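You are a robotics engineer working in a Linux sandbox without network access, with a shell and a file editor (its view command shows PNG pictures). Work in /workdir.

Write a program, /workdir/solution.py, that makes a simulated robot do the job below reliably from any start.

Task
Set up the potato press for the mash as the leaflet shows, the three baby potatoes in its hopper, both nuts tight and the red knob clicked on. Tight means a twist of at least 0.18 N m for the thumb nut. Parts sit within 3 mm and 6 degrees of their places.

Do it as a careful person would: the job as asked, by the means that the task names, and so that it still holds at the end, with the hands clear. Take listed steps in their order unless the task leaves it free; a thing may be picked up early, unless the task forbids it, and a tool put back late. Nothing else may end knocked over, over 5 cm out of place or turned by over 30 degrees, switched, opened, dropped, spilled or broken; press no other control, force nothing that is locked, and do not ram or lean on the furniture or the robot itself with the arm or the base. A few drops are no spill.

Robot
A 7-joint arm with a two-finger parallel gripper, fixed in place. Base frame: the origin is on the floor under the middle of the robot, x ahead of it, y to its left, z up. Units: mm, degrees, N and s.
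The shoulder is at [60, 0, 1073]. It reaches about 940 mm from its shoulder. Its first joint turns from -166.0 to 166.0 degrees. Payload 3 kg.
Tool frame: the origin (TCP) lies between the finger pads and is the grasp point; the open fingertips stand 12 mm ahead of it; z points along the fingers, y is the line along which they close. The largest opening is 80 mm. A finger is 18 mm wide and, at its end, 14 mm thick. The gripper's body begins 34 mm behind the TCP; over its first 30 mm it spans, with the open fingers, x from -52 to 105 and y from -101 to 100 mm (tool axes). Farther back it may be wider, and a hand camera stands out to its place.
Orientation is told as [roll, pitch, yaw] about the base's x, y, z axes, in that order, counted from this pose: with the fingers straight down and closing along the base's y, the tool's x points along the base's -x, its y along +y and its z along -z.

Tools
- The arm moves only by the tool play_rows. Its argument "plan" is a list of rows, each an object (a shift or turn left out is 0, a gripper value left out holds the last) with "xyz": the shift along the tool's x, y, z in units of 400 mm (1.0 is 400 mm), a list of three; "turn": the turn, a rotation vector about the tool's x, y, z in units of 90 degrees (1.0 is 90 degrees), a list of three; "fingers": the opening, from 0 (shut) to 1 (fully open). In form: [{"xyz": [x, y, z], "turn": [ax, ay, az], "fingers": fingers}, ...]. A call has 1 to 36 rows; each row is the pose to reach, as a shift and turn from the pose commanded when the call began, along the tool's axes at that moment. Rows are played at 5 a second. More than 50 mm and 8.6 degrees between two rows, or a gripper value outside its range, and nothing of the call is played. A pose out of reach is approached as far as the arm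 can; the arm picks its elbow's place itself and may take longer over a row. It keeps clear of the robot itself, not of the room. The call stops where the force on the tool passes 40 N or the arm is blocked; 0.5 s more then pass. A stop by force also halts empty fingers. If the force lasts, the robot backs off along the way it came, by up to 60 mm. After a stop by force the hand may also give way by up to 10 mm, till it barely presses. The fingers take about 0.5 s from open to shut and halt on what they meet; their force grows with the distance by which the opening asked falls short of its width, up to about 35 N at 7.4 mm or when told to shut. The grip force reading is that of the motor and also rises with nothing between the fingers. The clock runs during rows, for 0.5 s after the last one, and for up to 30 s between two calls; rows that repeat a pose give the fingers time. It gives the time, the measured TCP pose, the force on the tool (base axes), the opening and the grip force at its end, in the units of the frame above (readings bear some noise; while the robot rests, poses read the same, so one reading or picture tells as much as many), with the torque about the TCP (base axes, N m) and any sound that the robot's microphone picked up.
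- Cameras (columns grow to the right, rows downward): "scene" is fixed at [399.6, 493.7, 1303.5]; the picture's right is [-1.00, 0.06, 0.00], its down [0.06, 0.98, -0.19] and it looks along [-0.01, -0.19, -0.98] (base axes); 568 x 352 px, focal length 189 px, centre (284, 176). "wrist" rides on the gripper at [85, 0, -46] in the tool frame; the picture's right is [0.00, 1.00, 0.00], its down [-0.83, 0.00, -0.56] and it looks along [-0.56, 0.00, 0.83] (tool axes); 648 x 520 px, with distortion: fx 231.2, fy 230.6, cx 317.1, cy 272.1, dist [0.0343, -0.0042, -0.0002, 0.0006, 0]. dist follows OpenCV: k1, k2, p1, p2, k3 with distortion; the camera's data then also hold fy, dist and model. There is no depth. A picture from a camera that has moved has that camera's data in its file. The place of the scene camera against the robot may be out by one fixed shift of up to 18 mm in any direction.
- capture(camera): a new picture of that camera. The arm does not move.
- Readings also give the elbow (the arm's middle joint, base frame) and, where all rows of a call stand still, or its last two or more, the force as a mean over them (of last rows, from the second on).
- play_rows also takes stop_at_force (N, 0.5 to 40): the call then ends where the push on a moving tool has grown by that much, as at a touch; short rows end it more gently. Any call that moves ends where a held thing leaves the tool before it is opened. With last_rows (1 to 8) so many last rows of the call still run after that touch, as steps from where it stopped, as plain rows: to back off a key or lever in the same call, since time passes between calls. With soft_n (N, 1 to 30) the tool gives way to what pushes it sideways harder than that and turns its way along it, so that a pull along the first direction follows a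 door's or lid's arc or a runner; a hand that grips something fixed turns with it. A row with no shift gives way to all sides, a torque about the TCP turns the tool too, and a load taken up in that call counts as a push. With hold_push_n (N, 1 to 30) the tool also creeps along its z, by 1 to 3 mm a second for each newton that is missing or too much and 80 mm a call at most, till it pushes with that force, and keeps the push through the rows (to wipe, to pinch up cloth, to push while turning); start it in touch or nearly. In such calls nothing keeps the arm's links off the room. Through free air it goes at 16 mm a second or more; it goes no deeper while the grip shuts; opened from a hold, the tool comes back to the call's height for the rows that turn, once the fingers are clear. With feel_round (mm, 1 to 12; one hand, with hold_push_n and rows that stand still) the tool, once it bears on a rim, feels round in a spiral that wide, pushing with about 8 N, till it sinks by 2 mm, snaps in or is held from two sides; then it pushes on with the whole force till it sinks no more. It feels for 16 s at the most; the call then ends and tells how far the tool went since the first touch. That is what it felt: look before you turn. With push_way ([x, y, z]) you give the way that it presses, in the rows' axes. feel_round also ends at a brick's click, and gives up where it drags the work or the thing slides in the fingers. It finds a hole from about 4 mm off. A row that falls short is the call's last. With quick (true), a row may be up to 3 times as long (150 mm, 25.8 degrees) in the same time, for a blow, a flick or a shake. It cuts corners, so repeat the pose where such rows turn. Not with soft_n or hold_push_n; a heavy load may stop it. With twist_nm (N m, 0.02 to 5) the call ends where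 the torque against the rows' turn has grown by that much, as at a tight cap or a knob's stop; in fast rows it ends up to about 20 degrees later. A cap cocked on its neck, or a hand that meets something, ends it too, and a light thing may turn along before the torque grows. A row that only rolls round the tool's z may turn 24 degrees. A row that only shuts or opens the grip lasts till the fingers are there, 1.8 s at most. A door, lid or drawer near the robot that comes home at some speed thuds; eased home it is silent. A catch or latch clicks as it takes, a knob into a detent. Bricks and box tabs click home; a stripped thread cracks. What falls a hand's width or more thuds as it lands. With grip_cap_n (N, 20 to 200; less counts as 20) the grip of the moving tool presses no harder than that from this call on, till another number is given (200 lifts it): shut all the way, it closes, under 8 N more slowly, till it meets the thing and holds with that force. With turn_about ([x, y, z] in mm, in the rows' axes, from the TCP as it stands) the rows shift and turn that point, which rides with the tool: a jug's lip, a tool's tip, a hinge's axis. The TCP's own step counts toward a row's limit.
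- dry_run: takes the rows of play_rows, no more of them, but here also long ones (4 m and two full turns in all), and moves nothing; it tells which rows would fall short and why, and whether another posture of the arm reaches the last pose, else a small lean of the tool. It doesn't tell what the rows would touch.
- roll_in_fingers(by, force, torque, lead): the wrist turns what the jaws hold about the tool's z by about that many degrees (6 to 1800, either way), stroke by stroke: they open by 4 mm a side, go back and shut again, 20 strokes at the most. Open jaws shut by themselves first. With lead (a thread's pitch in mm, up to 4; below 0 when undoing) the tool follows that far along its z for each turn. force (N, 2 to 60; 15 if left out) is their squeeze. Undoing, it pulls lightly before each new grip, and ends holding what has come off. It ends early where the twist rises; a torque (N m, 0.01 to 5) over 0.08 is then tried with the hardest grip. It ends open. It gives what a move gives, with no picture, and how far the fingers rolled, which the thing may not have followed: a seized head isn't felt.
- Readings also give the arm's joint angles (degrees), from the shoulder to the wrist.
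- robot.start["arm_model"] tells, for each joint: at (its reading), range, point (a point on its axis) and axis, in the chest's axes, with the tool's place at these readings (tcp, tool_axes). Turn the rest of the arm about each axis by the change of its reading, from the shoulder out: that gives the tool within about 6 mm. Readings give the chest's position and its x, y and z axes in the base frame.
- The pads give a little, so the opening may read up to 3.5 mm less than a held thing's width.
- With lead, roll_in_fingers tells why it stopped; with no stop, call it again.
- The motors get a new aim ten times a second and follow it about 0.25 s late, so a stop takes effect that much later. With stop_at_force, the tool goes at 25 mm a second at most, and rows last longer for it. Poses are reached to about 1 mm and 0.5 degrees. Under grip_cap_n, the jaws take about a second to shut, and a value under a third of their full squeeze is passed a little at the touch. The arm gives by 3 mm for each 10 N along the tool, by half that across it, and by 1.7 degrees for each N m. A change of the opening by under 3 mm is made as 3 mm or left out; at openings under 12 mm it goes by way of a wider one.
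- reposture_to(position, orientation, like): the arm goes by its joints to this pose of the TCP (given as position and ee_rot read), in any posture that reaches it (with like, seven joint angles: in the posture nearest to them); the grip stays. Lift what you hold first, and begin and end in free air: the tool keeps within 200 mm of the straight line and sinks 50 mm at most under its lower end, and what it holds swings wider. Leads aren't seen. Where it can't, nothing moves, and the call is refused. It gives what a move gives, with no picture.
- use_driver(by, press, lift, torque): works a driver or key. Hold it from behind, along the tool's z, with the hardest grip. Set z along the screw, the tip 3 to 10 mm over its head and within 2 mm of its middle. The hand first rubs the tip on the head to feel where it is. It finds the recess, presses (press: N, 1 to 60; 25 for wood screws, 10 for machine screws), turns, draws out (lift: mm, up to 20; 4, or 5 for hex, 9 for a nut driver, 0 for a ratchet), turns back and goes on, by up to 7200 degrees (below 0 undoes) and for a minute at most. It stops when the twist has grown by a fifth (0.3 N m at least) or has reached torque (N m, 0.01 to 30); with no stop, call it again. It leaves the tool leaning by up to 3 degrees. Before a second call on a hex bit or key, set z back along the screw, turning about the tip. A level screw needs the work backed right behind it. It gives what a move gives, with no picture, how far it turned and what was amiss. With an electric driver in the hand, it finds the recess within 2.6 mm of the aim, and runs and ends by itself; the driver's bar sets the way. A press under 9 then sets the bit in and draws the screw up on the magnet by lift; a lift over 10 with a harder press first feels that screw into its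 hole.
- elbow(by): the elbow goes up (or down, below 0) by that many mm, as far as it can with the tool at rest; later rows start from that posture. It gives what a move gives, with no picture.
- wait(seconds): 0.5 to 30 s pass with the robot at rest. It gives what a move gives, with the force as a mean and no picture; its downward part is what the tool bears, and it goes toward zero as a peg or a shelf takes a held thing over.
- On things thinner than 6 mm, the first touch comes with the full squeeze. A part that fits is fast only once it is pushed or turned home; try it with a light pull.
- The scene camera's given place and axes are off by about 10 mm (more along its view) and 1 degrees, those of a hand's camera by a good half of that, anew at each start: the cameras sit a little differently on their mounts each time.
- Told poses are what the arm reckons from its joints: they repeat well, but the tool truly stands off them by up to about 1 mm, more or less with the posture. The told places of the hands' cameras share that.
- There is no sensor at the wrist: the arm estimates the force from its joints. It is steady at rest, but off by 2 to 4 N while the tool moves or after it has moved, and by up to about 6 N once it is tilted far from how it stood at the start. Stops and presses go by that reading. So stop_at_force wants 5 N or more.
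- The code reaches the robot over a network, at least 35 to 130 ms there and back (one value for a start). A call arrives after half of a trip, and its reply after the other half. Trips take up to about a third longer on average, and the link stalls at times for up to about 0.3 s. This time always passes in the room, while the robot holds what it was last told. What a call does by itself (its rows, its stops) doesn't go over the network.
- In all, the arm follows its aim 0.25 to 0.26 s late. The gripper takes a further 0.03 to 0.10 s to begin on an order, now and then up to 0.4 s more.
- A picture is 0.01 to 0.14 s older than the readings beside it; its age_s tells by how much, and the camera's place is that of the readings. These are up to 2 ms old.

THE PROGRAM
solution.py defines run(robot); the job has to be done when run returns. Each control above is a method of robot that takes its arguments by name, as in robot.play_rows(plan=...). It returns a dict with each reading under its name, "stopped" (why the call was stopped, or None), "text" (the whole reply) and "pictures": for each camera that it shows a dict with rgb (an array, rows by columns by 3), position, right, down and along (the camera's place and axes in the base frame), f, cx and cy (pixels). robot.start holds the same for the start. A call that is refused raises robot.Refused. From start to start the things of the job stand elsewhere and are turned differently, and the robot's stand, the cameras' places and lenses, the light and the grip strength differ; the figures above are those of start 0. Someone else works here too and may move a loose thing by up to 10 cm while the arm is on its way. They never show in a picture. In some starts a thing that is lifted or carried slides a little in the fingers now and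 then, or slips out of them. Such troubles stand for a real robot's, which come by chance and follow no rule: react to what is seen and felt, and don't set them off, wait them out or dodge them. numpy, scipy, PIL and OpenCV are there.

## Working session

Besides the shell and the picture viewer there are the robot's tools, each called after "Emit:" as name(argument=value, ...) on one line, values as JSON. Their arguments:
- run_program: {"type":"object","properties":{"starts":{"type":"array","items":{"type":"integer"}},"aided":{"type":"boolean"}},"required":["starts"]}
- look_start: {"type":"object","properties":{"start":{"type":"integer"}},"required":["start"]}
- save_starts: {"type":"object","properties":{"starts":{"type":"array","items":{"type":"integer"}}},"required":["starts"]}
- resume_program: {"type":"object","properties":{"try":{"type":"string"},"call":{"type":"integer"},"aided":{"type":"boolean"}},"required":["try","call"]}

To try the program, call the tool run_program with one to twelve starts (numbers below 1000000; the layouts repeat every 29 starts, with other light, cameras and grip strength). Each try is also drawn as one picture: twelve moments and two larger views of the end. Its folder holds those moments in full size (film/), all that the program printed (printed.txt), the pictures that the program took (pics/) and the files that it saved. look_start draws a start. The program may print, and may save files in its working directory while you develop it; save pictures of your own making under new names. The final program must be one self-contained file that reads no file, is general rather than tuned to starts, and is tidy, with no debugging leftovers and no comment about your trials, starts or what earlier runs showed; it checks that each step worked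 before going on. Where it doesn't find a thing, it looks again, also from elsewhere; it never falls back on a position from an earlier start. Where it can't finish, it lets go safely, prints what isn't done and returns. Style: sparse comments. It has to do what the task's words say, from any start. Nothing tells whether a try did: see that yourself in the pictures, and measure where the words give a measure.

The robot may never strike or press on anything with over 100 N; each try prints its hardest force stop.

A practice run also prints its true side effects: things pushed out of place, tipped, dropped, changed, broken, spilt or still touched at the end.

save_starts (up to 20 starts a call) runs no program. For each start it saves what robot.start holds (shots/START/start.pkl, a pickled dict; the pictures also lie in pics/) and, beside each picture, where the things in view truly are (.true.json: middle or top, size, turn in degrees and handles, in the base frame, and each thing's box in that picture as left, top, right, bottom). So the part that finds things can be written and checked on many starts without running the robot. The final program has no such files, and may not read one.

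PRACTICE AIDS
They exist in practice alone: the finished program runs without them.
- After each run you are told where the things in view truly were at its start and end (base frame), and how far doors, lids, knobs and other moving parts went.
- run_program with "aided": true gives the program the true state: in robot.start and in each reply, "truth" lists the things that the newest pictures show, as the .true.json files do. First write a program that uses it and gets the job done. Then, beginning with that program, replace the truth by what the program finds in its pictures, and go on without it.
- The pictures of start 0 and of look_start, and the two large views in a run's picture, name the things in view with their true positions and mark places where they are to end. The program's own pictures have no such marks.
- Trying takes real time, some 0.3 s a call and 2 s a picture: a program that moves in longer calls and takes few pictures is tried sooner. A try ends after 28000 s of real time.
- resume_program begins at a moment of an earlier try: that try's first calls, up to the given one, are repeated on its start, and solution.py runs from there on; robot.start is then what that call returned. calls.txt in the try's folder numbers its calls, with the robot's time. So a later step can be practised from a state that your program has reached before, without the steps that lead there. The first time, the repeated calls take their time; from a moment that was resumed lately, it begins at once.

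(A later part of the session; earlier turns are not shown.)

```bash
cd /workdir && cat src/p_job.py
```

```text
# ---------------------------------------------------------------- looking, taking and putting down

TIPS = (0, 10, 20, 35, 50, 70, 95, 105)


class Mishap(Exception):
    """Something went wrong that another attempt may put right."""


def looking_at(target, distance, yaw, tilt=0.0):
    """The tool pose whose camera looks at a point from that distance."""
    R = pointing(yaw, tilt)
    return Pose(target - R @ (np.array([85, 0, -46]) + distance * np.array([-0.562, 0, 0.827])), R)


def way_out(tool):
    """The steepest direction in which the open fingers slide off a part."""
    return unit(Z - tool.R[2, 1] * tool.R[:, 1])


def fit_in_hand(shape, held, view, others):
    slack = [0.5, 0.4, 0.5, 0.7, 0.7, 0.5]
    pose = refine(shape, view.tool @ held, [view], slack, others, (5, 3, 2), view.tool.R, pivot=held.inverse().t)
    return view.tool.inverse() @ pose


class Bench:
    """The arm, and what is known of the things on the table."""

    def __init__(self, robot):
        self.robot, self.arm = robot, Arm(robot)
        self.mount, self.wood = Pose(), USUAL_WOOD
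        self.board = self.stand = self.seen_stand = None
        self.things, self.phantoms, self.overview = [], [], []
        self.load = self.held = self.seen_held = None

    @property
    def outward(self):
        return heading(self.board.R[:, 1])

    def look(self):
        picture = self.robot.capture(camera='wrist')['pictures']['wrist']
        return View(picture, self.arm.pose, self.arm.opening, self.mount, self.wood)

    def relief(self, without=None, extra=()):
        return Relief(self.board, [t for t in self.things if t is not without and t is not self.load] + list(extra))

    def others(self, thing):
        return [(t.shape, t.pose) for t in self.things
                if t is not thing and np.linalg.norm((t.pose.t - thing.pose.t)[:2]) < 200]

    def move(self, goal, **options):
        """Go to a pose, and go on if the load is reported lost while it is still felt."""
        for _ in range(4):
            if self.arm.move(goal, **options):
                return
            if not (self.holding() and 'left the tool' in (self.arm.reply['stopped'] or '')):
                break
            note('false alarm', self.arm.opening, self.arm.reply['grip_force'])
        raise Mishap(self.arm.reply['stopped'] or 'a pose was out of reach')

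    def travel(self, goal, opening=None):
        """Go to a pose over the top of all that is in the way."""
        relief, start = self.relief(), self.arm.pose
        load = self.held(self.load.shape.cloud) if self.load else np.zeros((0, 3))
        height = max(start.t[2], goal.t[2])
        for _ in range(4):
            up, over = (within_reach(Pose([*p.t[:2], height], p.R)) for p in (start, goal))
            rise = relief.rise(Postures(glide(up, over, 15, 5)), max(self.arm.opening, opening or 0), load).max()
            if rise < -10:
                break
            height += rise + 16
        if height > start.t[2] + 2:
            self.move(up, settle=0)
        if self.arm.elbow_astray:
            self.move(within_reach(up.shifted(25 * Z)), settle=0)
            self.arm.raise_elbow()
            note('elbow', self.arm.reply['joint angles'])
        if height > goal.t[2] + 2:
            self.move(over, opening=opening, settle=0)
            opening = None
        self.move(goal, opening=opening)

    def look_at(self, target, distance, yaw, tilt=0.0):
        self.travel(within_reach(looking_at(target, distance, self.outward + yaw, tilt)), 80)
        return self.look()

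    def stand_hints(self):
        for name, picture in self.robot.start['pictures'].items():
            yield green_patch(View(picture, self.arm.pose if name == 'wrist' else None))
        for azimuth in (90, 45, 0, -45):
            self.arm.move(Pose(turn(Z, azimuth) @ [450, 0, BOARD_LEVEL + 300], pointing(azimuth)))
            yield green_patch(self.look())

    def find_stand(self):
        shape = SHAPES['stand']
        for hint in (hint for hint in self.stand_hints() if hint is not None):
            azimuth = heading(hint - ARM_SHOULDER)
            self.arm.move(within_reach(looking_at(hint + 50 * Z, 330, azimuth)))
            frame = Pose([*hint[:2], BOARD_LEVEL])
            found = search(shape, [self.look()], frame, frame(np.mgrid[-30:31:60, -30:31:60, 0:1].reshape(3, -1).T))
            if found and found[0][0] > LEAST_MATCH['stand']:
                self.board = min(spun(shape, found[0][1]), key=lambda p: abs(wrap(heading(p.R[:, 1]) - azimuth)))
                self.stand = Thing('stand', self.board, True)
                self.things.append(self.stand)
                note('stand', found[0][0], self.board.t, self.outward)
                return
        raise Mishap('the stand is not to be seen')

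    def sweep(self, height=260, back=50):
        views = []
        for u in (370, 185, 0, -185, -370):
            self.travel(within_reach(Pose(self.board((u, -back, height)), pointing(self.outward))), 80)
            views.append(self.look())
        return views

    def survey(self):
        """Calibrate the hand camera, measure the stand and find the parts."""
        views = self.sweep()
        for yaw, tilt, target, distance in ((-70, 0, (0, 0, 60), 330), (0, -22, (0, 0, 130), 260), (0, 22, (0, -40, 60), 290),
                                            (80, 0, (0, -20, 60), 330), (170, 0, (0, -60, 60), 330), (170, 25, (0, -20, 60), 290)):
            self.arm.move(within_reach(looking_at(self.board(target), distance, self.outward + yaw, tilt)))
            views.append(self.look())
        self.mount = calibrate(views)
        for view in views:
            view.camera = view.told @ self.mount
        wood = self.board(np.mgrid[-400:400:20, -130:130:20, 0:1].reshape(3, -1).T)
        self.wood = np.median(np.vstack([sample(v.tones, v.project(wood[v.shows(wood, 6)])) for v in views[:5]]), axis=0)
        for view in views:
            view.wood = self.wood
        self.measure_stand(views, 30)
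        self.board = self.stand.pose
        note('stand', self.board.t, self.outward, match(self.stand.shape, self.board, views)[0] * 100, self.wood * 100, error(self, self.stand, views))
        self.follow_stand()
        self.take_stock(views[:5])

    def measure_stand(self, views, within):
        """Find the stand near where it is thought to be."""
        shape, steps, slack = self.stand.shape, np.arange(-within, within + 1, 3), [20, 20, 9, 0.01, 0.01, 9]
        score, pose = find_near(shape, self.stand.pose, views, np.eye(3), shape.middle, lattice(steps, steps, [0]),
                                lattice([0], [0], np.arange(-within, within + 1, 15) / 4), slack)
        if score < 0.6 * LEAST_MATCH['stand']:
            raise Mishap('the stand is not to be seen')
        self.shift_stand(refine(shape, pose, views, slack) @ self.stand.pose.inverse())

    def shift_stand(self, change):
        for thing in self.things:
            if thing.seated:
                thing.pose = change @ thing.pose
        if self.seen_stand:
            self.seen_stand = change @ self.seen_stand

    def stand_is_at(self, pose, views):
        return match(self.stand.shape, pose, views, self.others(self.stand))[0] > 0.6 * LEAST_MATCH['stand']

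    def follow_stand(self):
        """Follow the stand if it has been nudged; it is always seen from the same place, so the camera's errors cancel."""
        views = [self.look_at(self.stand.middle, 260, 0)]
        pose = refine(self.stand.shape, self.seen_stand or self.stand.pose, views, [3, 3, 0.01, 0.01, 0.01, 2],
                      self.others(self.stand), (6, 4, 3, 2, 2))
        if not self.stand_is_at(pose, views):
            raise Mishap('the stand has moved')
        self.seen_stand = self.seen_stand or pose
        self.shift_stand(pose @ self.seen_stand.inverse())
        note('follow', round(100 * match(self.stand.shape, pose, views, self.others(self.stand))[0]), self.board.local(self.stand.pose.t), 10 * wrap(heading(self.stand.pose.R[:, 1]) - self.outward), error(self, self.stand, views))

    def missing(self, kind):
        return PARTS[kind] - sum(t.kind == kind for t in self.things)

    def take_stock(self, views):
        """Forget the loose parts that are no longer where they were, and search for those that are missing."""
        self.overview = views
        for thing in [t for t in self.things if not t.seated]:
            near = nearest_views(views, thing.middle)
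            thing.pose = settle(thing.shape, thing.pose, near, self.board, self.others(thing))
            if match(thing.shape, thing.pose, near, self.others(thing))[0] < 1.3 * LEAST_MATCH[thing.kind]:
                note('gone', thing.kind)
                self.things.remove(thing)
        spots = self.board(np.mgrid[-540:601:60, -125:236:60, 0:1].reshape(3, -1).T)
        for (find, margin), kind in itertools.product(((search, 1.3), (search_widely, 0.85)), PARTS):
            if self.missing(kind) > 0:
                for score, pose in find(SHAPES[kind], views, self.board, spots, [(t.shape, t.pose) for t in self.things]):
                    thing = Thing(kind, pose, doubtful=find is search_widely)
                    if score > margin * LEAST_MATCH[kind] and self.missing(kind) and self.plausible(thing):
                        self.things.append(thing)
                        note('found', kind, round(score * 100), self.board.local(thing.middle), angle(pose.axis, Z), error(self, thing, views))
        self.phantoms = [t for t in self.phantoms if not self.missing(t.kind)]

    def disbelieve(self, thing):
        self.things.remove(thing)
        self.phantoms.append(thing)

    def plausible(self, thing):
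        return (all(overlap(thing, t) < 0.3 for t in self.things)
                and all(t.kind != thing.kind or thing.shape.apart(t.pose, thing.pose) > 6 for t in self.phantoms))

    def take(self, thing, tool):
        """Look at a part from close by, grasp it and lift it."""
        grasp, back, planned = thing.pose.inverse() @ tool, way_out(tool), thing.middle
        self.travel(tool.shifted(65 * back), thing.hold.width + 2 * thing.hold.play)
        view, others = self.look(), self.others(thing)
        views = [view] + (nearest_views(self.overview, planned) if thing.tilt > 1 else [])
        thing.pose = settle(thing.shape, thing.pose, views, self.board, others, (6, 4, 3, 2))
        score = match(thing.shape, thing.pose, [view], others)[0]
        note('relook', round(score * 100), thing.middle - planned, error(self, thing, [view]))
        if score < 0.7 * LEAST_MATCH[thing.kind]:
            self.disbelieve(thing)
            raise Mishap(f'the {thing.kind} is not there')
        if np.linalg.norm(thing.middle - planned) > 5:
            raise Mishap(f'the {thing.kind} has moved')
        tool = thing.pose @ grasp
        self.move(tool.shifted(25 * back), settle=0)
        self.arm.move(tool, stop_at_force=10)
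        if np.linalg.norm(self.arm.pose.t - tool.t) > 3:
            thing.blocked += (tool,)
            raise Mishap(f'the hand met something on its way to the {thing.kind}')
        if thing.kind == 'potato':
            self.close_softly()
        else:
            self.arm.fingers(0)
        note('closed', self.arm.opening, self.arm.reply['grip_force'], tool.local(self.arm.pose.t))
        if self.arm.opening < 1.5 or abs(self.arm.opening - thing.hold.width) > (8 if thing.kind == 'potato' else 5):
            raise Mishap(f'the fingers missed the {thing.kind}')
        tool = self.arm.pose
        thing.pose = thing.pose.shifted(tool.R[:, 1] * -tool.local(thing.pose(grasp.t))[1])
        if thing.kind != 'potato':
            self.inspect_grip(thing)
        self.load, self.held = thing, tool.inverse() @ thing.pose
        self.move(tool.shifted(50 * Z), step=20)

    def inspect_grip(self, thing):
        """See how a part stands between the shut fingers; from here a small one shows which way up it is."""
        view, shape, others = self.look(), thing.shape, self.others(thing)
        slack = [2, 2, 0.15, 0.3, 0.3, 0.01 if shape.round else 3]
        starts = [thing.pose, thing.pose @ shape.flip] if thing.kind in EASILY_UPSET and thing.tilt < 6 else [thing.pose]
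        poses = [refine(shape, start, [view], slack, others, (8, 5, 3, 2)) for start in starts]
        scores = [match(shape, pose, [view], others)[0] for pose in poses]
        thing.pose = poses[np.argmax(scores)]
        note('gripped', *[round(100 * s) for s in scores], error(self, thing, [view]))
        in_sight = Outline(shape, thing.pose, view, others).share > 0.1
        if np.argmax(scores) or (in_sight and scores[0] < 0.4 * LEAST_MATCH[thing.kind]):
            raise Mishap(f'the {thing.kind} is not held as planned')
        self.seen_held = fit_in_hand(shape, view.tool.inverse() @ thing.pose, view, others)

    def close_softly(self):
        """Close in on soft food a little at a time; the jaws only make such small changes by way of a wider opening."""
        for opening in np.arange(36, 25, -0.55):
            self.arm.fingers(opening)
            self.arm.read(self.robot.wait(seconds=0.5))
            if self.arm.reply['grip_force'] > 1.8:
                return
            self.arm.fingers(opening + 4)
        raise Mishap('the fingers missed the potato')

    def check_load(self):
        """Look at the load, follow it if it has slid in the fingers, and return by how much it has."""
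        self.check_grip()
        if self.load.kind == 'potato':
            return 0.0
        view, thing = self.look(), self.load
        thing.pose = view.tool @ self.held
        shape, others, least = thing.shape, self.others(thing), LEAST_MATCH[thing.kind]
        now = fit_in_hand(shape, self.seen_held, view, others)
        score = match(shape, view.tool @ now, [view], others)[0]
        by_the_wall = abs(self.held(shape.middle)[1]) > 20
        turns = lattice([-3, 0, 3] if by_the_wall else [0], np.arange(-18, 19, 3),
                        np.arange(-9, 10, 3) if by_the_wall and not shape.round else [0])
        note('in hand', round(score * 100), end=' ')
        for sideways in (0, 9):
            shifts = lattice(np.arange(-sideways, sideways + 1, 1.5), [0], np.arange(-6, 13, 1.0))
            slack = [0.5 + sideways / 6, 0.7, 2, 2, 4, 3 if by_the_wall else 0.7]
            better, pose = find_near(shape, view.tool @ self.seen_held, [view], view.tool.R, self.held.inverse().t, shifts, turns,
                                     slack, others)
            note(round(better * 100), end=' ')
            if better > max(1.2 * score + 0.03, 0.5 * least):
                score, now = better, view.tool.inverse() @ pose
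                note('SLID', end=' ')
        note(now(shape.middle) - self.seen_held(shape.middle), turn_vector(now.R @ self.seen_held.R.T), self.arm.opening, end=' ')
        if score < 0.25 * least:
            raise Mishap(f'the {thing.kind} is askew in the fingers')
        slide = shape.apart(now, self.seen_held)
        self.held, self.seen_held = now @ self.seen_held.inverse() @ self.held, now
        thing.pose = view.tool @ self.held
        note(error(self, thing, [view], view.tool.R))
        return slide

    def lower(self, place, feeling=False):
        """Bring the load down to a place; False if it catches on the way."""
        goal = place @ self.held.inverse()
        for attempt in range(3 if feeling else 2):
            if attempt == 2:
                self.feel_round()
                goal = Pose([*self.arm.pose.t[:2], min(goal.t[2], self.arm.pose.t[2])], goal.R)
            self.arm.move(goal, stop_at_force=8, step=4)
            note('down', self.arm.pose.t[2] - goal.t[2], (self.arm.reply['stopped'] or '')[:40], self.arm.reply.get('heard', ''))
            self.check_grip()
            if self.arm.pose.t[2] - goal.t[2] < 2:
                return True
        return False

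    def feel_round(self):
        start = self.arm.pose
        self.arm.read(self.robot.play_rows(plan=[{}] * 5, hold_push_n=6, feel_round=4, push_way=(-Z @ start.R).tolist()))
        note('felt', self.arm.pose.t - start.t, (self.arm.reply['stopped'] or '')[:70])

    def holding(self):
        return self.load is not None and self.arm.opening > max(self.load.hold.width - 9, 1.5) and self.arm.reply['grip_force'] > 0.7

    def check_grip(self):
        if not self.holding():
            raise Mishap(f'the {self.load.kind} has slipped out')

    def release(self):
        thing, tool = self.load, self.arm.pose
        thing.pose = tool @ self.held
        self.arm.fingers(self.arm.opening + 8)
        if self.arm.reply.get('heard'): note('released', self.arm.reply['heard'])
        self.load = None
        self.move(tool.shifted(60 * way_out(tool)), step=20)

    def finished(self, steps):
        return [Thing(step.kind, self.stand.pose @ Pose(step.seat), True) for step in steps]

    def free_places(self, thing):
        """Places on the board at which a thing stands clear of all others and can be taken from above."""
        relief, shape = self.relief(thing, self.finished(STEPS)), thing.shape
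        spots = self.board(np.mgrid[-380:381:20, -120:121:20, 0:1].reshape(3, -1).T)
        gaps = cKDTree(np.vstack([t.pose(t.shape.points) for t in self.things if t is not thing])[:, :2]).query(spots[:, :2])[0]
        u, v, _ = abs(self.board.local(spots)).T
        room = np.minimum(gaps - 15, np.minimum(BOARD_HALF[0] - u, BOARD_HALF[1] - v) - 8) - shape.radius
        held = Pose(thing.hold.at + thing.hold.above * Z, pointing(0)).inverse()
        rated = []
        for k in np.flatnonzero(room > min(room.max() - 3, 0)):
            places = [Pose(spots[k], self.board.R @ turn(Z, spin)) for spin in range(0, 360, 30)]
            way = np.linalg.norm(spots[k] - thing.pose.t)
            rated.append((put_choice(thing, held, places, thing.hold.give, relief).cost - min(room[k], 50) / 80 + way / 2000, places))
        return [place for _, places in sorted(rated, key=lambda entry: entry[0])[:6] for place in places]

    def rest_choice(self, thing, held, places, tip, relief):
        """The best way to set a thing down, tipped by so many degrees to spare the hand that much lean."""
        turns = [turn(np.cross(p.R @ held.R[2], -Z), tip) @ p.R for p in places]
        places = [Pose(resting(self.board, thing.shape, R, p.t[None])[0], R) for p, R in zip(places, turns)]
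        return put_choice(thing, held, places, 4 + tip / 20, relief)

    def set_down(self, places):
        """Put the load down at one of these places, as nearly upright as the hand can."""
        thing, relief = self.load, self.relief()
        choices = (self.rest_choice(thing, self.held, places, tip, relief) for tip in TIPS)
        choice = next((choice for choice in choices if choice.cost < np.inf), None)
        if not choice:
            raise Mishap(f'there is no way to set the {thing.kind} down')
        place = choice.tool @ self.held
        note('parking', thing.kind, self.board.local(place.t), angle(place.axis, Z), 'lean', angle(choice.tool.axis, -Z))
        self.travel(choice.tool.shifted(20 * Z))
        with contextlib.suppress(Mishap):
            self.check_load()
        self.check_grip()
        self.lower(place)
        self.release()
        if angle(place.axis, Z) > 1:
            self.take_stock(self.sweep())
        else:
            thing.pose = settle(thing.shape, place, [self.look()], self.board, self.others(thing), (8, 6, 4, 3, 2))

    def park(self, thing):
        """Move a part to a free place on the board; one that has fallen over is turned towards upright."""
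        places, relief = self.free_places(thing), self.relief(thing)
        either_way = [thing.pose]
        if thing.shape.reversible and thing.tilt > 45:
            either_way.append(thing.pose @ thing.shape.flip)
        for tip, pose in itertools.product([tip for tip in TIPS if tip <= max(thing.tilt - 20, 0)], either_way):
            thing.pose = pose
            pick = plan_transfer(thing, pick_choices(thing, relief), lambda held: self.rest_choice(thing, held, places, tip, relief))
            if pick.tool:
                self.take(thing, pick.tool)
                return self.set_down(places)
        if thing.doubtful:
            self.disbelieve(thing)
        raise Mishap(f'there is no way to move the {thing.kind}')

    def free_hand(self):
        """Get the hand empty and clear, whatever it was doing."""
        if self.holding() and not self.load.seated:
            self.arm.move(self.arm.pose.shifted(40 * Z), step=10)
            with contextlib.suppress(Mishap):
                return self.set_down(self.free_places(self.load))
            if self.holding():
                self.arm.move(Pose([*self.arm.pose.t[:2], self.board.t[2]], self.arm.pose.R), stop_at_force=6, step=4)
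        self.load = None
        self.arm.fingers(min(self.arm.opening + 10, 80))
        self.arm.move(self.arm.pose.shifted(50 * way_out(self.arm.pose)), step=10)
```

```bash
cd /workdir && cat src/q_job.py
```

```text
# ---------------------------------------------------------------- the job

class Job(Bench):
    def seated(self, kind):
        return [t for t in self.things if t.kind == kind and t.seated]

    def on_rod(self, above=0.0):
        """The point in line with the plunger's rod that lies so much higher than its end."""
        plunger, = self.seated('plunger')
        return plunger.pose(Z * (plunger.shape.height + above / plunger.pose.axis[2]))

    def places(self, step):
        """The poses at which the step's part may be let go."""
        seat = self.stand.pose @ Pose(step.seat)
        if step.kind == 'potato':
            ring = [seat @ Pose(R=turn(Z, a)) @ Pose(23 * Y) for a in range(0, 360, 10)]
            # They go a third of the way round from each other, or the plunger would tip over on them.
            gaps = [min([np.linalg.norm((t.pose.t - p.t)[:2]) for t in self.seated('potato')], default=0) for p in ring]
            misfits = abs(np.array(gaps) - 40)
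            return [q for p, misfit in zip(ring, misfits) if misfit < misfits.min() + 1.5 for q in spun(SHAPES['potato'], p)]
        if step.kind == 'knob':
            seat.t = self.on_rod(1)
        return spun(SHAPES[step.kind], seat.shifted(Z * (12 if step.kind == 'nut' else 0.4)))

    def in_the_way(self, thing):
        """Whether the growing press would put a loose part out of the hand's reach before its turn has come."""
        if thing.seated or np.linalg.norm(self.stand.pose.local(thing.middle)[:2]) > 170:
            return False
        before = STEPS[:max(k for k, step in enumerate(STEPS) if step.kind == thing.kind)]
        still_loose = [t for t in self.things if t is not thing and all(step.kind != t.kind for step in before)]
        picks = pick_choices(thing, Relief(self.board, still_loose + self.finished(before)))
        return not picks or picks[0].cost > 1.2

    def clear_the_way(self):
        for attempt in range(4):
            try:
                for thing in list(filter(self.in_the_way, self.things)):
                    note('===== clear', thing.kind)
                    self.park(thing)
                return
            except Mishap as mishap:
                self.recover(mishap, attempt)

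    def fetch(self, step):
        """Take the step's part in a way that lets it be fitted; where there is none, stand it somewhere better first."""
        for _ in range(4):
            loose = [t for t in self.things if t.kind == step.kind and not t.seated]
            if not loose:
                raise Mishap(f'the {step.kind} is not to be seen')
            places, best, chosen = self.places(step), Choice(), None
            for thing in [t for t in loose if t.tilt < (30 if t.shape.radius > 25 else 6)]:
                relief = self.relief(thing)
                picks = [p for p in pick_choices(thing, relief) if step.kind != 'nut' or angle(p.tool.axis, -Z) < 1]
                pick = plan_transfer(thing, picks, lambda held: put_choice(thing, held, places, step.fall - 1.2, relief))
                if pick.cost < best.cost:
                    best, chosen = pick, thing
            if chosen:
                note('pick', self.board.local(chosen.middle), 'lean', angle(best.tool.axis, -Z), 'cost', best.cost)
                return self.take(chosen, best.tool)
            self.park(max(loose, key=lambda t: len(pick_choices(t, self.relief(t)))))
        raise Mishap(f'there is no way to take the {step.kind}')

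    def hover(self, step):
        """Carry the load to just over its entry and return the place that it is to go down to."""
        for _ in range(3):
            choice = put_choice(self.load, self.held, self.places(step), step.fall, self.relief())
            if choice.cost == np.inf:
                raise Mishap(f'the {step.kind} is held the wrong way')
            place = choice.tool @ self.held
            if step.kind == 'nut':
                place.R = pointing(heading(place.t - ARM_SHOULDER) + TWIST_MIDDLE + 90) @ self.held.R
            over = place.shifted(Z * max(self.stand.pose.t[2] + step.entry + 8 - place.t[2], 8))
            if step.kind in ON_ROD:
                over.t = self.on_rod(8)
            self.travel(over @ self.held.inverse())
            if self.check_load() < 3:
                break
        self.move(over @ self.held.inverse())
        return place

    def insert(self, step):
        """Thread the load in and let go of it once it is seen to have come down straight."""
        for attempt in range(4):
            place = self.hover(step)
            if step.kind in ON_ROD:
                over_posts = self.stand.pose.t[2] + POST_TOP + 3
                depth = min(14, self.on_rod()[2] - over_posts)
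                if not self.lower(Pose(self.on_rod(5 - depth) - 5 * Z, place.R), attempt > 0):
                    continue
                self.move(Pose([*place.t[:2], over_posts], place.R) @ self.held.inverse(), step=3)
            if self.lower(place, attempt > 0):
                if step.entry == HOPPER_TOP:
                    return self.release()
                self.check_load()
                if self.load.shape.apart(self.load.pose, place) < 6:
                    return self.release()
        raise Mishap(f'the {step.kind} does not go in')

    def check_seat(self, thing, seat):
        """Record a part as seated if it is seen at its seat, from one side or another."""
        shape, others, least = thing.shape, self.others(thing), LEAST_MATCH[thing.kind]
        seat = min(spun(shape, seat), key=lambda p: np.linalg.norm(turn_vector(p.R @ thing.pose.R.T)))
        thing.pose, thing.seated, views = seat, True, []
        for yaw in (None, -60, 60):
            views.append(self.look() if yaw is None else self.look_at(seat(shape.middle), 260 - 0.6 * self.board.local(seat.t)[2], yaw))
            pose = refine(shape, seat, views, [1, 1, 0.5, 0.7, 0.7, 0.01 if shape.round else 1], others, (5, 3, 2, 2))
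            score = match(shape, pose, views, others)[0] * (shape.apart(pose, seat) < 3.3)
            note('seat', round(score * 100), seat.local(pose(shape.middle)) - shape.middle, angle(pose.axis, Z), 'true', truly(self, thing, views, seat))
            if score > 0.8 * least:
                return
        tilts, steps = np.arange(-24, 25, 8), np.arange(-18, 19, 3)
        best, pose = find_near(shape, seat, views[1:], np.eye(3), shape.middle, lattice(steps, steps, np.arange(0, 25, 3)),
                               lattice(tilts, tilts, [0] if shape.round else tilts), [3] * 6, others)
        note('seat at best', round(best * 100), seat.local(pose(shape.middle)) - shape.middle, angle(pose.axis, Z))
        off = np.linalg.norm(pose(shape.middle) - seat(shape.middle)) if thing.kind in FASTENERS else shape.apart(pose, seat)
        if not (best > 0.8 * least and off < 5) and (score < 0.4 * least or best > 1.3 * score):
            thing.pose, thing.seated = pose, thing.kind in FASTENERS
            raise Mishap(f'the {thing.kind} does not sit')

    def measure_plunger(self):
        """Find how the plunger rests on the potatoes, for its rod has to go through what follows."""
        thing = next(t for t in self.things if t.kind == 'plunger')
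        views = [self.look_at(self.stand.pose((0, 0, 195)), 150, yaw) for yaw in (-45, 45)]
        others, heights = self.others(thing), lattice([0], [0], np.arange(-6, 20, 2))
        for reach in (8, 40):
            tilts = np.arange(-reach, reach + 1, 4)
            score, pose = find_near(thing.shape, level(thing.pose), views, np.eye(3), np.zeros(3), heights,
                                    lattice(tilts, tilts, [0]), [2, 2, 4, 3, 3, 0.01], others)
            if score > 1.3 * LEAST_MATCH['plunger']:
                break
        note('plunger', round(100 * score), reach, self.stand.pose.local(pose((0, 0, 92))), angle(pose.axis, Z), error(self, Thing('plunger', pose), views))
        if score < 0.7 * LEAST_MATCH['plunger']:
            raise Mishap('the plunger is not in the hopper')
        thing.pose, thing.seated = pose, True

    def count_potatoes(self):
        """Find the potatoes that lie in the hopper."""
        self.travel(Pose(self.stand.pose((0, 70, 215)), pointing(self.outward)), 80)
        view, shape = self.look(), SHAPES['potato']
        walls = [(t.shape, t.pose) for t in self.seated('hopper')]
        shifts = np.mgrid[-32:33:1.5, -32:33:1.5, 0:1].reshape(3, -1).T
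        shifts = shifts[np.linalg.norm(shifts, axis=1) < 32]
        poses = [self.stand.pose @ Pose((0, 0, 87), turn(Z, yaw)) for yaw in range(0, 180, 30)]
        scores = np.array([match(shape, pose, [view], shifts=shifts) for pose in poses])
        self.things = [t for t in self.things if t not in self.seated('potato')]
        for _ in range(PARTS['potato']):
            k, n = np.unravel_index(scores.argmax(), scores.shape)
            pose = refine(shape, poses[k].shifted(shifts[n]), [view], [3, 3, 0.5, 0.1, 0.1, 20], walls)
            score = match(shape, pose, [view], walls)[0]
            note('potato in hopper', round(score * 100), self.stand.pose.local(pose(shape.middle)), error(self, Thing('potato', pose), [view]))
            if score < 0.6 * LEAST_MATCH['potato']:
                break
            self.things.append(Thing('potato', pose, True))
            scores[:, np.linalg.norm(shifts - shifts[n], axis=1) < 22] = 0
        return len(self.seated('potato'))

    def verify(self, step, thing):
        """Look whether the step's part is in its place."""
        if step.kind == 'potato':
            thing.seated = True
            if self.count_potatoes() < step.number:
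                raise Mishap('the potato is not in the hopper')
        elif step.kind == 'plunger':
            self.measure_plunger()
        else:
            self.check_seat(thing, thing.pose if step.kind == 'knob' else self.stand.pose @ Pose(step.seat))
        if step.kind == 'bowl':
            thing.seated = False
            self.follow_stand()
            thing.seated = True
        if step.kind == 'bar':
            self.measure_plunger()
            if np.linalg.norm(self.on_rod(thing.middle[2] - self.on_rod()[2]) - thing.middle) > 11:
                thing.seated = False
                raise Mishap('the rod does not pass through the bar')

    def fell_into_place(self, step):
        """Whether a part that is not plainly to be seen on the table has dropped into its seat."""
        doubtful = [t for t in self.things if t.kind == step.kind and t.doubtful and not t.seated]
        if not (doubtful or self.missing(step.kind)) or step.kind in FASTENERS:
            return False
        before, thing = self.things, Thing(step.kind, self.stand.pose @ Pose(step.seat))
        self.things = [t for t in before if t not in doubtful] + [thing]
        with contextlib.suppress(Mishap):
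            self.verify(step, thing)
            return True
        self.things = before
        return False

    def load_height(self):
        return self.stand.pose.local((self.arm.pose @ self.held).t)[2]

    def roll(self, degrees, step, **options):
        count = int(np.ceil(abs(degrees) / step))
        plan = [{'turn': [0, 0, degrees * (k + 1) / count / 90]} for k in range(count)]
        self.arm.read(self.robot.play_rows(plan=plan, **options))
        return self.arm.reply['moment'][2]

    def start_nut(self):
        """Set the nut on the tip of its post and turn it till the thread holds it."""
        self.arm.move(self.arm.pose.shifted(Z * (POST_TOP - 7 - self.load_height())), stop_at_force=5, step=1)
        note('nut touch', self.load_height(), self.arm.force)
        self.feel_round()
        note('nut felt', self.load_height())
        for _ in range(2):
            self.roll(100, 12, hold_push_n=4)
        note('nut turned', self.load_height(), self.arm.opening)
        start = self.arm.pose
        self.arm.move(start.shifted(5 * Z), stop_at_force=6, step=0.7)
        note('nut pulled', self.arm.pose.t - start.t, self.arm.force)
        self.check_grip()
        if self.arm.pose.t[2] - start.t[2] > 3.5:
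            return False
        self.arm.move(start, step=1)
        return self.load_height() > POST_TOP - 8

    def tighten(self):
        """Turn the nut on with the full grip; True once the wrist, whose readings scatter, has felt enough twist."""
        self.arm.move(Pose(self.arm.pose.t, pointing(heading(self.arm.pose.t - ARM_SHOULDER) + TWIST_MIDDLE + 50)))
        idle = np.mean([self.roll(2.5, 3) for _ in range(12)])
        self.arm.fingers(0)
        self.check_grip()
        twists = [self.roll(2.5, 3) - idle for _ in range(6)]
        while len(twists) < 30 and np.mean(twists[-6:]) < TIGHT + 0.12:
            twists.append(self.roll(2.5, 3) - idle)
        note('tighten', round(idle * 100), np.round(np.array(twists) * 100), self.arm.reply.get('heard', ''))
        # A weak grip rides over the knurl before that, and then the peaks of the twist count.
        return len(twists) < 30 or ndimage.uniform_filter1d(twists, 5)[2:-6].max() > TIGHT + 0.04

    def fit_nut(self, step):
        self.hover(step)
        grip = self.held.inverse()
        if np.linalg.norm(grip.t[:2]) > 2.5 or grip.t[2] > self.load.shape.height + 7 or angle(grip.axis, -Z) > 4:
            raise Mishap('the nut has shifted in the fingers')
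        if not self.start_nut():
            raise Mishap('the nut does not take the thread')
        self.load.pose, self.load.seated = self.stand.pose @ Pose(step.seat), True
        for turns in range(2, 18, 2):
            self.arm.read(self.robot.roll_in_fingers(by=720, force=15, torque=0.3, lead=PITCH))
            note('rolled', self.load_height(), self.arm.reply.get('fingers rolled'), self.arm.reply['stopped'], self.arm.reply.get('heard', ''))
            if self.arm.reply['stopped'] or turns >= 6:
                if self.tighten():
                    return self.release()
                self.arm.fingers(self.load.hold.width + 12)
        raise Mishap('the nut does not get tight')

    def fit_knob(self, step):
        place = self.hover(step)
        self.arm.move(place.shifted(-20 * Z) @ self.held.inverse(), stop_at_force=5, step=1)
        touch = self.arm.pose
        note('knob touch', self.load_height())
        for force in (10, 15, 20, 25, 30, 40, 50):
            if force <= 30:
                self.arm.read(self.robot.play_rows(plan=[{}] * 8, hold_push_n=force, push_way=(-Z @ self.arm.pose.R).tolist()))
            else:
                self.arm.move(touch, step=5)
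                self.arm.move(touch.shifted(-(4 + 0.3 * force) * Z), step=1 if force == 40 else 2.5)
            note('knob', force, self.load_height(), self.arm.reply.get('heard', ''), self.arm.opening, self.arm.force, self.arm.reply['stopped'])
            if 'snap' in self.arm.reply.get('heard', ''):
                self.load.seated = True
                return self.release()
        raise Mishap('the knob does not click')

    def recover(self, mishap, attempt=0):
        note('MISHAP', mishap, 'at', self.board.local(self.arm.pose.t), sounds(self.arm))
        self.free_hand()
        views = self.sweep(*((260, 50), (230, 10), (290, 90))[attempt % 3])
        if not self.stand_is_at(self.stand.pose, views[1:4]):
            self.measure_stand(views[1:4], 105)
        self.take_stock(views)

    def carry_out(self, step):
        fit = {'nut': self.fit_nut, 'knob': self.fit_knob}.get(step.kind, self.insert)
        for attempt in range(8):
            note('=====', step.kind, 't', self.arm.reply['time_s'])
            try:
                if not self.fell_into_place(step):
                    if step.kind in ('spacer', 'cradle', 'hopper', 'bar', 'nut'):
                        self.follow_stand()
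                    if step.kind == 'knob' or (step.kind in ON_ROD and attempt):
                        self.measure_plunger()
                    self.fetch(step)
                    thing = self.load
                    fit(step)
                    self.verify(step, thing)
                return
            except Mishap as mishap:
                if step.kind in FASTENERS and len(self.seated(step.kind)) == step.number:
                    raise
                self.recover(mishap, attempt)
        raise Mishap(f'the {step.kind} could not be fitted')


def run(robot):
    job, left = Job(robot), list(STEPS)
    try:
        job.find_stand()
        job.survey()
        job.clear_the_way()
        while left:
            job.carry_out(left[0])
            left.pop(0)
    except (Mishap, robot.Refused) as trouble:
        print(f'Stopped, as {trouble}. Not done:', ', '.join(step.kind for step in left))
        job.free_hand()
    job.arm.move(within_reach(job.arm.pose.shifted(60 * Z)))
```

```bash
cd /workdir && cat src/b_shapes.py src/c_parts.py src/d_view.py
```

```text
# ---------------------------------------------------------------- shapes of the parts

class Solid:
    """A closed (radius, height) outline swept round z; with `box`, a block of those half sides."""

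    def __init__(self, outline, at=(0, 0), box=None, oval=(1, 1)):
        self.outline, self.at, self.box, self.oval = np.array(outline, float), np.array([*at, 0.0]), box, oval
        self.low, self.high = self.outline[:, 1].min(), self.outline[:, 1].max()
        size = ((self.outline.max(0) - [0, self.low]) * 4 + 3).astype(int)
        self.section = np.zeros(size[::-1], np.uint8)
        cv2.fillPoly(self.section, [np.round((self.outline - [0, self.low]) * 4).astype(np.int32)], 1)

    def holds(self, points):
        x, y, z = np.moveaxis(points - self.at, -1, 0)
        if self.box:
            return (abs(x) < self.box[0]) & (abs(y) < self.box[1]) & (z > self.low) & (z < self.high)
        col = np.minimum(np.hypot(x / self.oval[0], y / self.oval[1]) * 4 + 0.5, self.section.shape[1] - 1).astype(int)
        row = np.clip((z - self.low) * 4 + 0.5, -1, self.section.shape[0] - 1).astype(int)
        return (self.section[row, col] > 0) & (z > self.low)

    def mesh(self, spacing):
        """Samples of the edges (point, direction, the normals of both faces, length) and of the faces (point, normal scaled by area)."""
        if self.box:
            ring = np.array([[1, 1], [-1, 1], [-1, -1], [1, -1]]) * self.box
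        else:
            count = int(np.clip(self.outline[:, 0].max() * 6.3 / spacing, 24, 72))
            a = np.arange(count) * 2 * np.pi / count
            ring = np.c_[np.cos(a), np.sin(a)] * self.oval
        grid = np.array([np.c_[ring * r, np.full(len(ring), z)] for r, z in self.outline]) + self.at
        beside, above = np.roll(grid, -1, 1), np.roll(grid, -1, 0)
        across = np.roll(above, -1, 1)
        span = np.cross(across - grid, above - beside)
        face = unit(span)
        rows = []
        for end, other in ((beside, np.roll(face, 1, 0)), (above, np.roll(face, 1, 1))):
            for p, q, a, b in zip(*(m.reshape(-1, 3) for m in (grid, end, face, other))):
                length = np.linalg.norm(q - p)
                if length > 0.05 and a.any() and b.any():
                    n = max(1, round(length / spacing))
                    rows += [np.r_[p + (q - p) * (k + 0.5) / n, unit(q - p), a, b, length / n] for k in range(n)]
        s, t = np.random.default_rng(0).uniform(0.15, 0.85, (2, 40, *grid.shape[:2], 1))
        spots = (grid * (1 - s) + beside * s) * (1 - t) + (above * (1 - s) + across * s) * t
        return np.array(rows), np.c_[spots.reshape(-1, 3), np.tile(span.reshape(-1, 3), (40, 1))]


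def tube(inner, outer, low, high, at=(0, 0)):
    return Solid([(inner, low), (outer, low), (outer, high), (inner, high)], at)


def block(half_x, half_y, low, high, at=(0, 0)):
    return Solid([(0, low), (1, low), (1, high), (0, high)], at, (half_x, half_y))


class Shape:
    """A part's solids, with its origin in the middle of its underside."""

    def __init__(self, solids, colour=None, spacing=3.0, round_=True):
        self.solids, self.colour, self.round = solids, colour, round_
        rows, faces = (np.vstack(part) for part in zip(*(s.mesh(spacing) for s in solids)))
        area = np.linalg.norm(faces[:, 3:], axis=1) * ~self.holds(faces[:, :3] + 0.9 * unit(faces[:, 3:]))
        faces = faces[np.random.default_rng(0).choice(len(faces), 400, p=area / area.sum())]
        self.skin, self.facing = faces[:, :3], unit(faces[:, 3:])
        points, a, b = rows[:, :3], rows[:, 6:9], rows[:, 9:12]
        joined = self.holds(points + 0.9 * a - 0.3 * b) | self.holds(points + 0.9 * b - 0.3 * a)
        rows = rows[~joined]
        self.points, self.along, self.face_a, self.face_b = np.split(rows[:, :12], 4, axis=1)
        self.length = rows[:, 12]
        self.outward = unit(self.face_a + self.face_b)
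        self.sharp = (self.face_a * self.face_b).sum(1) < 0.45
        self.height = self.points[:, 2].max()
        self.middle = Z * self.height / 2
        self.radius = np.hypot(*self.points[:, :2].T).max()
        self.reach = np.linalg.norm(self.points - self.middle, axis=1).max()
        grid = np.mgrid[-self.radius:self.radius:3, -self.radius:self.radius:3, 1:self.height:3].reshape(3, -1).T
        self.cloud = np.vstack([self.points, grid[self.holds(grid)]])
        self.flip = Pose(Z * self.height, turn(X, 180))
        self.reversible = cKDTree(self.points).query(self.flip(self.points))[0].max() < spacing

    def holds(self, points):
        return np.any([s.holds(points) for s in self.solids], axis=0)

    def apart(self, a, b):
        """The most by which a point of the shape is off between two poses; a round shape's spin does not count."""
        degrees = angle(a.axis, b.axis) if self.round else np.linalg.norm(turn_vector(a.R @ b.R.T))
        return np.hypot(np.linalg.norm(a(self.middle) - b(self.middle)), self.reach * np.radians(degrees))

    def hides(self, points, eye):
        """Whether the shape stands between these points and the eye (all in its own frame)."""
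        way = unit(eye - points)
        nearest = ((self.middle - points) * way).sum(1)
        miss = np.linalg.norm(points + nearest[:, None] * way - self.middle, axis=1)
        near = np.flatnonzero((miss < self.reach) & (nearest > -self.reach))
        hidden = np.zeros(len(points), bool)
        if len(near):
            steps = np.maximum(nearest[near] - self.reach, 0.8)[:, None] + np.arange(0, 2 * self.reach, 2.0)
            hidden[near] = self.holds(points[near, None] + steps[..., None] * way[near, None]).any(1)
        return hidden


# Sizes in mm. Heights on the stand count from the board.
POST_X, PLATE_TOP, HOPPER_TOP, POST_STEP, POST_TOP = 76.0, 13.8, 146.0, 157.3, 178.4
BOARD_HALF, BOARD_THICK, BOARD_LEVEL = np.array([417.0, 143.5]), 12.0, 792.0
ENDS = ((POST_X, 0), (-POST_X, 0))
POST = [(0, 12.6), (5.3, 12.6), (5.3, POST_STEP), (2.9, POST_STEP), (2.9, POST_TOP - 0.5), (2.4, POST_TOP), (0, POST_TOP)]

SHAPES = {
    'stand': Shape([block(93.9, 66.3, 0, 12.6)] + [Solid(POST, at) for at in ENDS], 'green', 4, False),
    'bowl': Shape([Solid([(0, 0), (38, 0), (41, 5), (55.7, 30), (58.6, 47), (55.5, 47), (52.6, 31), (37, 5), (0, 5)])],
                  'white', 5),
    'spacer': Shape([tube(6.4, 10.3, 0, 56)], 'black', 2.5),
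    'cradle': Shape([tube(41.8, 53.8, 0, 10)] + [tube(6.8, 13.3, 0, 10, at) for at in ENDS]
                    + [block(7, 8.5, 0, 10, (x, 0)) for x in (-59, 59)], 'green', 3, False),
    'hopper': Shape([Solid([(36, 0), (40, 0), (40, 8), (46.4, 8), (46.4, 74.2), (44.2, 74.2), (44.2, 12), (36, 12)])],
                    'dull steel', 4),
    'disc': Shape([Solid([(0, 0), (42, 0), (42, 3), (3.5, 3), (3.5, 25), (0, 25)])], 'steel', 3),
    'potato': Shape([Solid([(16 * np.sin(a), 14.5 - 14.5 * np.cos(a)) for a in np.linspace(0, np.pi, 11)], oval=(1.14, 0.97))],
                    'potato', 3, False),
    'plunger': Shape([Solid([(0, 0), (41.9, 0), (41.9, 8.4), (41, 9.2), (6, 9.2), (6, 90.4), (4.3, 92.1), (0, 92.1)])],
                     'steel', 3),
    'bar': Shape([tube(11.5, 18, 0, 11.6)] + [tube(3.3, 12, 0, 11.6, at) for at in ENDS]
                 + [block(27, 8.8, 0, 11.6, (x, 0)) for x in (-41, 41)], 'green', 3, False),
    'bush': Shape([Solid([(6.5, 0), (9.6, 0), (9.6, 10.5), (15, 10.5), (15, 19), (6.5, 19)])], 'white', 2),
    'nut': Shape([Solid([(3, 0), (7.3, 0), (7.3, 4.4), (13.2, 4.4), (13.2, 14.1), (3, 14.1)])], 'brass', 2),
    'knob': Shape([Solid([(6, 0), (20.4, 0), (20.8, 13.3), (18.9, 19), (14.7, 23), (7, 26), (0, 26.5), (0, 14), (6, 14)])],
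                  'red', 2.5),
}

# Lowest and highest tones (see `tones`), counted from those of the wooden board.
USUAL_WOOD = np.array([0.0, -0.39, 4.77])
COLOURS = {
    'white': ((-0.06, 0.17, -0.4), (0.06, 0.5, 1.2)),
    'black': ((-0.08, -0.05, -3.0), (0.1, 0.55, -0.55)),
    'steel': ((-0.05, 0.17, -0.8), (0.07, 0.47, 0.6)),
    'dull steel': ((-0.05, -0.1, -1.5), (0.08, 0.45, -0.15)),
    'potato': ((-0.24, -0.35, -1.5), (-0.09, 0.12, 0.8)),
    'brass': ((-0.65, -1.4, -2.0), (-0.17, -0.35, 0.3)),
    'red': ((0.4, -0.3, -1.6), (1.4, 0.5, 0.6)),
    'green': ((-0.85, 0.08, -2.0), (-0.25, 0.42, 0.3)),
}

# How many there are of each part, in the order of searching, and the least match that counts as seeing it.
PARTS = {'cradle': 1, 'bar': 1, 'knob': 1, 'nut': 2, 'potato': 3, 'bowl': 1, 'plunger': 1, 'disc': 1, 'hopper': 1,
         'spacer': 2, 'bush': 1}
LEAST_MATCH = {'stand': 0.3, 'cradle': 0.38, 'bar': 0.38, 'knob': 0.35, 'nut': 0.22, 'potato': 0.2, 'bowl': 0.35,
               'plunger': 0.38, 'disc': 0.33, 'hopper': 0.24, 'spacer': 0.35, 'bush': 0.36}


@dataclass(eq=False)
class Step:
    """Where a part's underside belongs, from which height it threads in, and how far it may slide there by itself."""
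    kind: str
    seat: tuple
    entry: float
    fall: float = 3.0

    @property
    def number(self):
        """How many parts of its kind are in place after this step."""
        return sum(step.kind == self.kind for step in STEPS[:STEPS.index(self) + 1])


FASTENERS, ON_ROD, EASILY_UPSET = ('nut', 'knob'), ('bar', 'bush', 'knob'), ('bush', 'nut', 'knob')
TIGHT, PITCH = 0.18, 1.0
STEPS = [
    Step('bowl', (0, 0, PLATE_TOP), 20),
    *[Step('spacer', (*at, PLATE_TOP), POST_TOP, 95) for at in ENDS],
    Step('cradle', (0, 0, 69.8), POST_TOP),
    Step('hopper', (0, 0, 71.8), 80),
    Step('disc', (0, 0, 83.8), HOPPER_TOP, 15),
    *[Step('potato', (0, 0, 87), HOPPER_TOP, 62) for _ in range(3)],
    Step('plunger', (0, 0, 116.5), HOPPER_TOP),
    Step('bar', (0, 0, POST_STEP), 210),
    Step('bush', (0, 0, 158.4), 210),
    *[Step('nut', (*at, 169), POST_TOP, 12) for at in ENDS],
    Step('knob', (0, 0, 199), 210, 12),
]
# ---------------------------------------------------------------- pictures

def hand_boxes(opening):
    """The hand as boxes (middle, half sides) in the tool frame; the first four are the fingers."""
    boxes = [((0, s * (opening / 2 + y), z), half)
             for y, z, half in ((7, 1, (9, 7, 11)), (16, -22, (10.5, 11, 13))) for s in (1, -1)]
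    boxes += [((0, 0, -45), (23, 103, 11)), ((0, 0, -82), (32, 104, 26)), ((-40, 0, -56), (12, 18, 19)),
              ((92, 0, -54), (17, 15, 17)), ((55, 0, -76), (25, 6, 16)), ((0, 0, -150), (44, 44, 45)),
              ((0, -60, -132), (24, 30, 24))]
    return np.array(boxes, float)


def sample(image, px):
    px = np.asarray(px, np.float32)
    flat = px.reshape(-1, px.shape[-2], 2)
    out = cv2.remap(image, flat, None, cv2.INTER_LINEAR, borderMode=cv2.BORDER_REPLICATE)
    return out.reshape(px.shape[:-1] + image.shape[2:])


def tones(rgb):
    """Redness off the line from wood to grey, blueness, and lightness."""
    r, g, b = np.moveaxis(np.log(np.maximum(rgb, 0) + 6), -1, 0)
    return np.stack([r - g + 0.6 * (b - g), b - g, (r + g + b) / 3], -1)


class View:
    """An undistorted picture with the poses of its camera and of the tool."""

    def __init__(self, picture, tool=None, opening=80.0, mount=Pose(), wood=USUAL_WOOD):
        self.K = np.array([[picture['f'], 0, picture['cx']], [0, picture.get('fy', picture['f']), picture['cy']], [0, 0, 1]])
        rgb = np.ascontiguousarray(picture['rgb'])
        self.size = np.array(rgb.shape[1::-1])
        dist = np.array(picture.get('dist', np.zeros(5)), float)
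        maps = cv2.initUndistortRectifyMap(self.K, dist, None, self.K, tuple(self.size), cv2.CV_32FC1)
        self.rgb = cv2.remap(rgb, *maps, cv2.INTER_CUBIC, borderMode=cv2.BORDER_REPLICATE)
        self.valid = cv2.remap(np.ones(rgb.shape[:2], np.uint8), *maps, cv2.INTER_NEAREST)
        axes = np.array([picture['right'], picture['down'], picture['along']], float).T
        self.told = Pose(picture['position'], Rotation.from_matrix(axes).as_matrix())
        self.camera, self.tool, self.opening, self.wood = self.told @ mount, tool, opening, wood
        self.prepare()

    def prepare(self):
        self.smooth = cv2.GaussianBlur(self.rgb.astype(np.float32), (0, 0), 0.6)
        self.tones = tones(self.smooth)
        dx, dy = (cv2.Sobel(self.smooth, cv2.CV_32F, *order) / 8 for order in ((1, 0), (0, 1)))
        dx, dy = (2 * d - d.mean(2, keepdims=True) for d in (dx, dy))
        xx, yy, xy = (dx * dx).mean(2), (dy * dy).mean(2), (dx * dy).mean(2)
        total = xx + yy + (1.5 + 0.04 * self.smooth.mean(2)) ** 2
        self.grain = cv2.GaussianBlur(np.dstack([(xx - yy) / total, 2 * xy / total]), (0, 0), 0.6)

    def shrunk(self, factor):
        view = copy.copy(self)
        view.rgb, view.valid = (cv2.resize(image, None, fx=1 / factor, fy=1 / factor, interpolation=cv2.INTER_AREA)
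                                for image in (self.rgb, self.valid))
        view.size, view.K = np.array(view.valid.shape[::-1]), self.K / factor
        view.K[:2, 2] += 0.5 / factor - 0.5
        view.prepare()
        return view

    def likeness(self, px, colour):
        low, high = COLOURS[colour] + self.wood
        tone = sample(self.tones, px)
        beyond = np.maximum(np.maximum(low - tone, tone - high), 0) / [0.025, 0.06, 0.2]
        return 1 / (1 + dot(beyond, beyond))

    def edginess(self, px, normal):
        """Near 1 on an edge with that normal, near 0 on plain or mottled ground."""
        x, y = normal.T
        return dot(sample(self.grain, px), np.c_[x * x - y * y, 2 * x * y])

    def project(self, points):
        c = self.camera.local(points)
        return c[..., :2] / np.maximum(c[..., 2:], 1) * np.diag(self.K)[:2] + self.K[:2, 2]

    def rays(self, px):
        px = np.asarray(px, float)
        return unit(np.c_[(px - self.K[:2, 2]) / np.diag(self.K)[:2], np.ones(len(px))] @ self.camera.R.T)

    def on_level(self, px, z):
        rays = self.rays(px)
        return self.camera.t + rays * ((z - self.camera.t[2]) / np.minimum(rays[:, 2:], -1e-3))

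    def slope(self, points):
        """Pixels moved for each mm of a point, as 2 x 3 matrices."""
        c = self.camera.local(points)
        rows = self.camera.R.T[None, :2] - (c[:, :2] / c[:, 2:])[..., None] * self.camera.axis
        return rows * self.K[0, 0] / c[:, 2, None, None]

    def shows(self, points, margin=1.0):
        """Whether points lie in the picture and are not behind the hand."""
        px = self.project(points)
        seen = ((px > 3) & (px < self.size - 4)).all(1)
        seen[seen] = self.valid[tuple(px[seen, ::-1].astype(int).T)] > 0
        if self.tool is not None:
            eye, boxes = self.tool.local(self.camera.t), hand_boxes(self.opening)[:5]
            way = self.tool.local(points)[:, None] - eye + 1e-6
            a, b = ((boxes[:, 0] + s * (boxes[:, 1] + margin) - eye) / way for s in (-1, 1))
            enter, leave = np.minimum(a, b).max(2), np.maximum(a, b).min(2)
            seen &= ~((enter < leave) & (enter < 1) & (leave > 0)).any(1)
        return seen


class Outline:
    """The visible edges and some visible surface points of a shape in one view."""

    def __init__(self, shape, pose, view, others=(), most=240):
        eye = pose.local(view.camera.t)
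        way = unit(eye - shape.points)
        a, b = (shape.face_a * way).sum(1), (shape.face_b * way).sum(1)
        rim = (a > 0) != (b > 0)

        def visible(points, outward, chosen, most):
            chosen = np.flatnonzero(chosen)
            if len(chosen) > most:
                chosen = np.random.default_rng(0).choice(chosen, most, replace=False)
            chosen = chosen[~shape.hides(points[chosen] + 0.6 * outward[chosen], eye)]
            own = len(chosen)
            chosen = chosen[view.shows(pose(points[chosen]))]
            for other, where in others:
                chosen = chosen[~other.hides(where.local(pose(points[chosen])), where.local(view.camera.t))]
            return chosen, len(chosen) / max(own, 1)

        edge, self.share = visible(shape.points, shape.outward, rim | (shape.sharp & (a > 0) & (b > 0)), most)
        self.view, self.points, self.along = view, shape.points[edge], shape.along[edge]
        self.weight = np.where(rim[edge], 1.0, 0.4) * shape.length[edge] / shape.length.mean()
        self.surface = shape.skin[visible(shape.skin, shape.facing, dot(shape.facing, unit(eye - shape.skin)) > 0.35, most // 3)[0]]

    def placed(self, pose):
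        """Edge points in space and in the picture, their normals there, and the pixel slopes."""
        points = pose(self.points)
        slope = self.view.slope(points)
        along = unit(np.einsum('nij,nj->ni', slope, self.along @ pose.R.T))
        return points, self.view.project(points), along[:, ::-1] * [1, -1], slope


def nearest_edges(view, px, normal, reach):
    """Offset along each normal of the likeliest edge within reach, and its strength from 0 to 1."""
    steps = np.arange(-reach - 1, reach + 1.01, 0.5)
    line = px[:, None] + steps[:, None] * normal[:, None]
    side = (normal[:, ::-1] * [1, -1])[:, None]
    colours = sum(sample(view.smooth, line + k * side) for k in (-1, 0, 1)) / 3
    change = colours[:, 2:] - colours[:, :-2]
    level = colours[:, 1:-1].mean(2)
    tint = change - change.mean(2, keepdims=True)
    rise = np.sqrt(change.mean(2) ** 2 + 4 * (tint ** 2).mean(2))
    left, mid, right = rise[:, :-2], rise[:, 1:-1], rise[:, 2:]
    offset = steps[2:-2] + 0.25 * (left - right) / np.minimum(left - 2 * mid + right, -1e-6)
    contrast = (mid / (1.5 + 0.04 * level[:, 1:-1])) ** 2
    strength = np.where((mid >= left) & (mid > right), contrast / (1 + contrast), 0)
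    best = (strength * contrast ** 0.2 * np.exp(-(steps[2:-2] / reach) ** 2 * 1.5)).argmax(1)
    rows = np.arange(len(px))
    return np.clip(offset[rows, best], -reach, reach), strength[rows, best]


def refine(shape, pose, views, slack, others=(), reaches=(4, 3, 2, 2), frame=np.eye(3), prior=None, pivot=None):
    """Fit a pose to the edges in the views; slack is its play (mm, degrees) along and about frame's axes."""
    prior = prior or pose
    pivot = shape.middle if pivot is None else pivot
    stiffness = np.diag(1 / np.asarray(slack, float)) @ np.kron(np.eye(2), frame.T)
    for reach in reaches:
        rows = []
        for view in views:
            outline = Outline(shape, pose, view, others)
            if len(outline.points) > 5:
                points, px, normal, slope = outline.placed(pose)
                offset, strength = nearest_edges(view, px, normal, reach)
                shift = np.einsum('ni,nij->nj', normal, slope)
                spin = np.cross(points - pose(pivot), shift) * np.pi / 180
                rows.append(np.c_[shift, spin, offset, strength * outline.weight])
        if not rows:
            break
        rows = np.vstack(rows)
        J, offset, weight = rows[:, :6], rows[:, 6], rows[:, 7]
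        drift = np.r_[pose(pivot) - prior(pivot), turn_vector(pose.R @ prior.R.T)]
        step = np.zeros(6)
        for scale in reach * np.array([0.6, 0.4, 0.3, 0.25, 0.25]):
            w = weight / (1 + ((offset - J @ step) / scale) ** 2) ** 2
            step = np.linalg.solve(J.T * w @ J + stiffness.T @ stiffness,
                                   J.T * w @ offset - stiffness.T @ stiffness @ drift)
        pose = pose.turned(turn(step[3:], np.linalg.norm(step[3:])), pose(pivot)).shifted(step[:3])
    return pose
```

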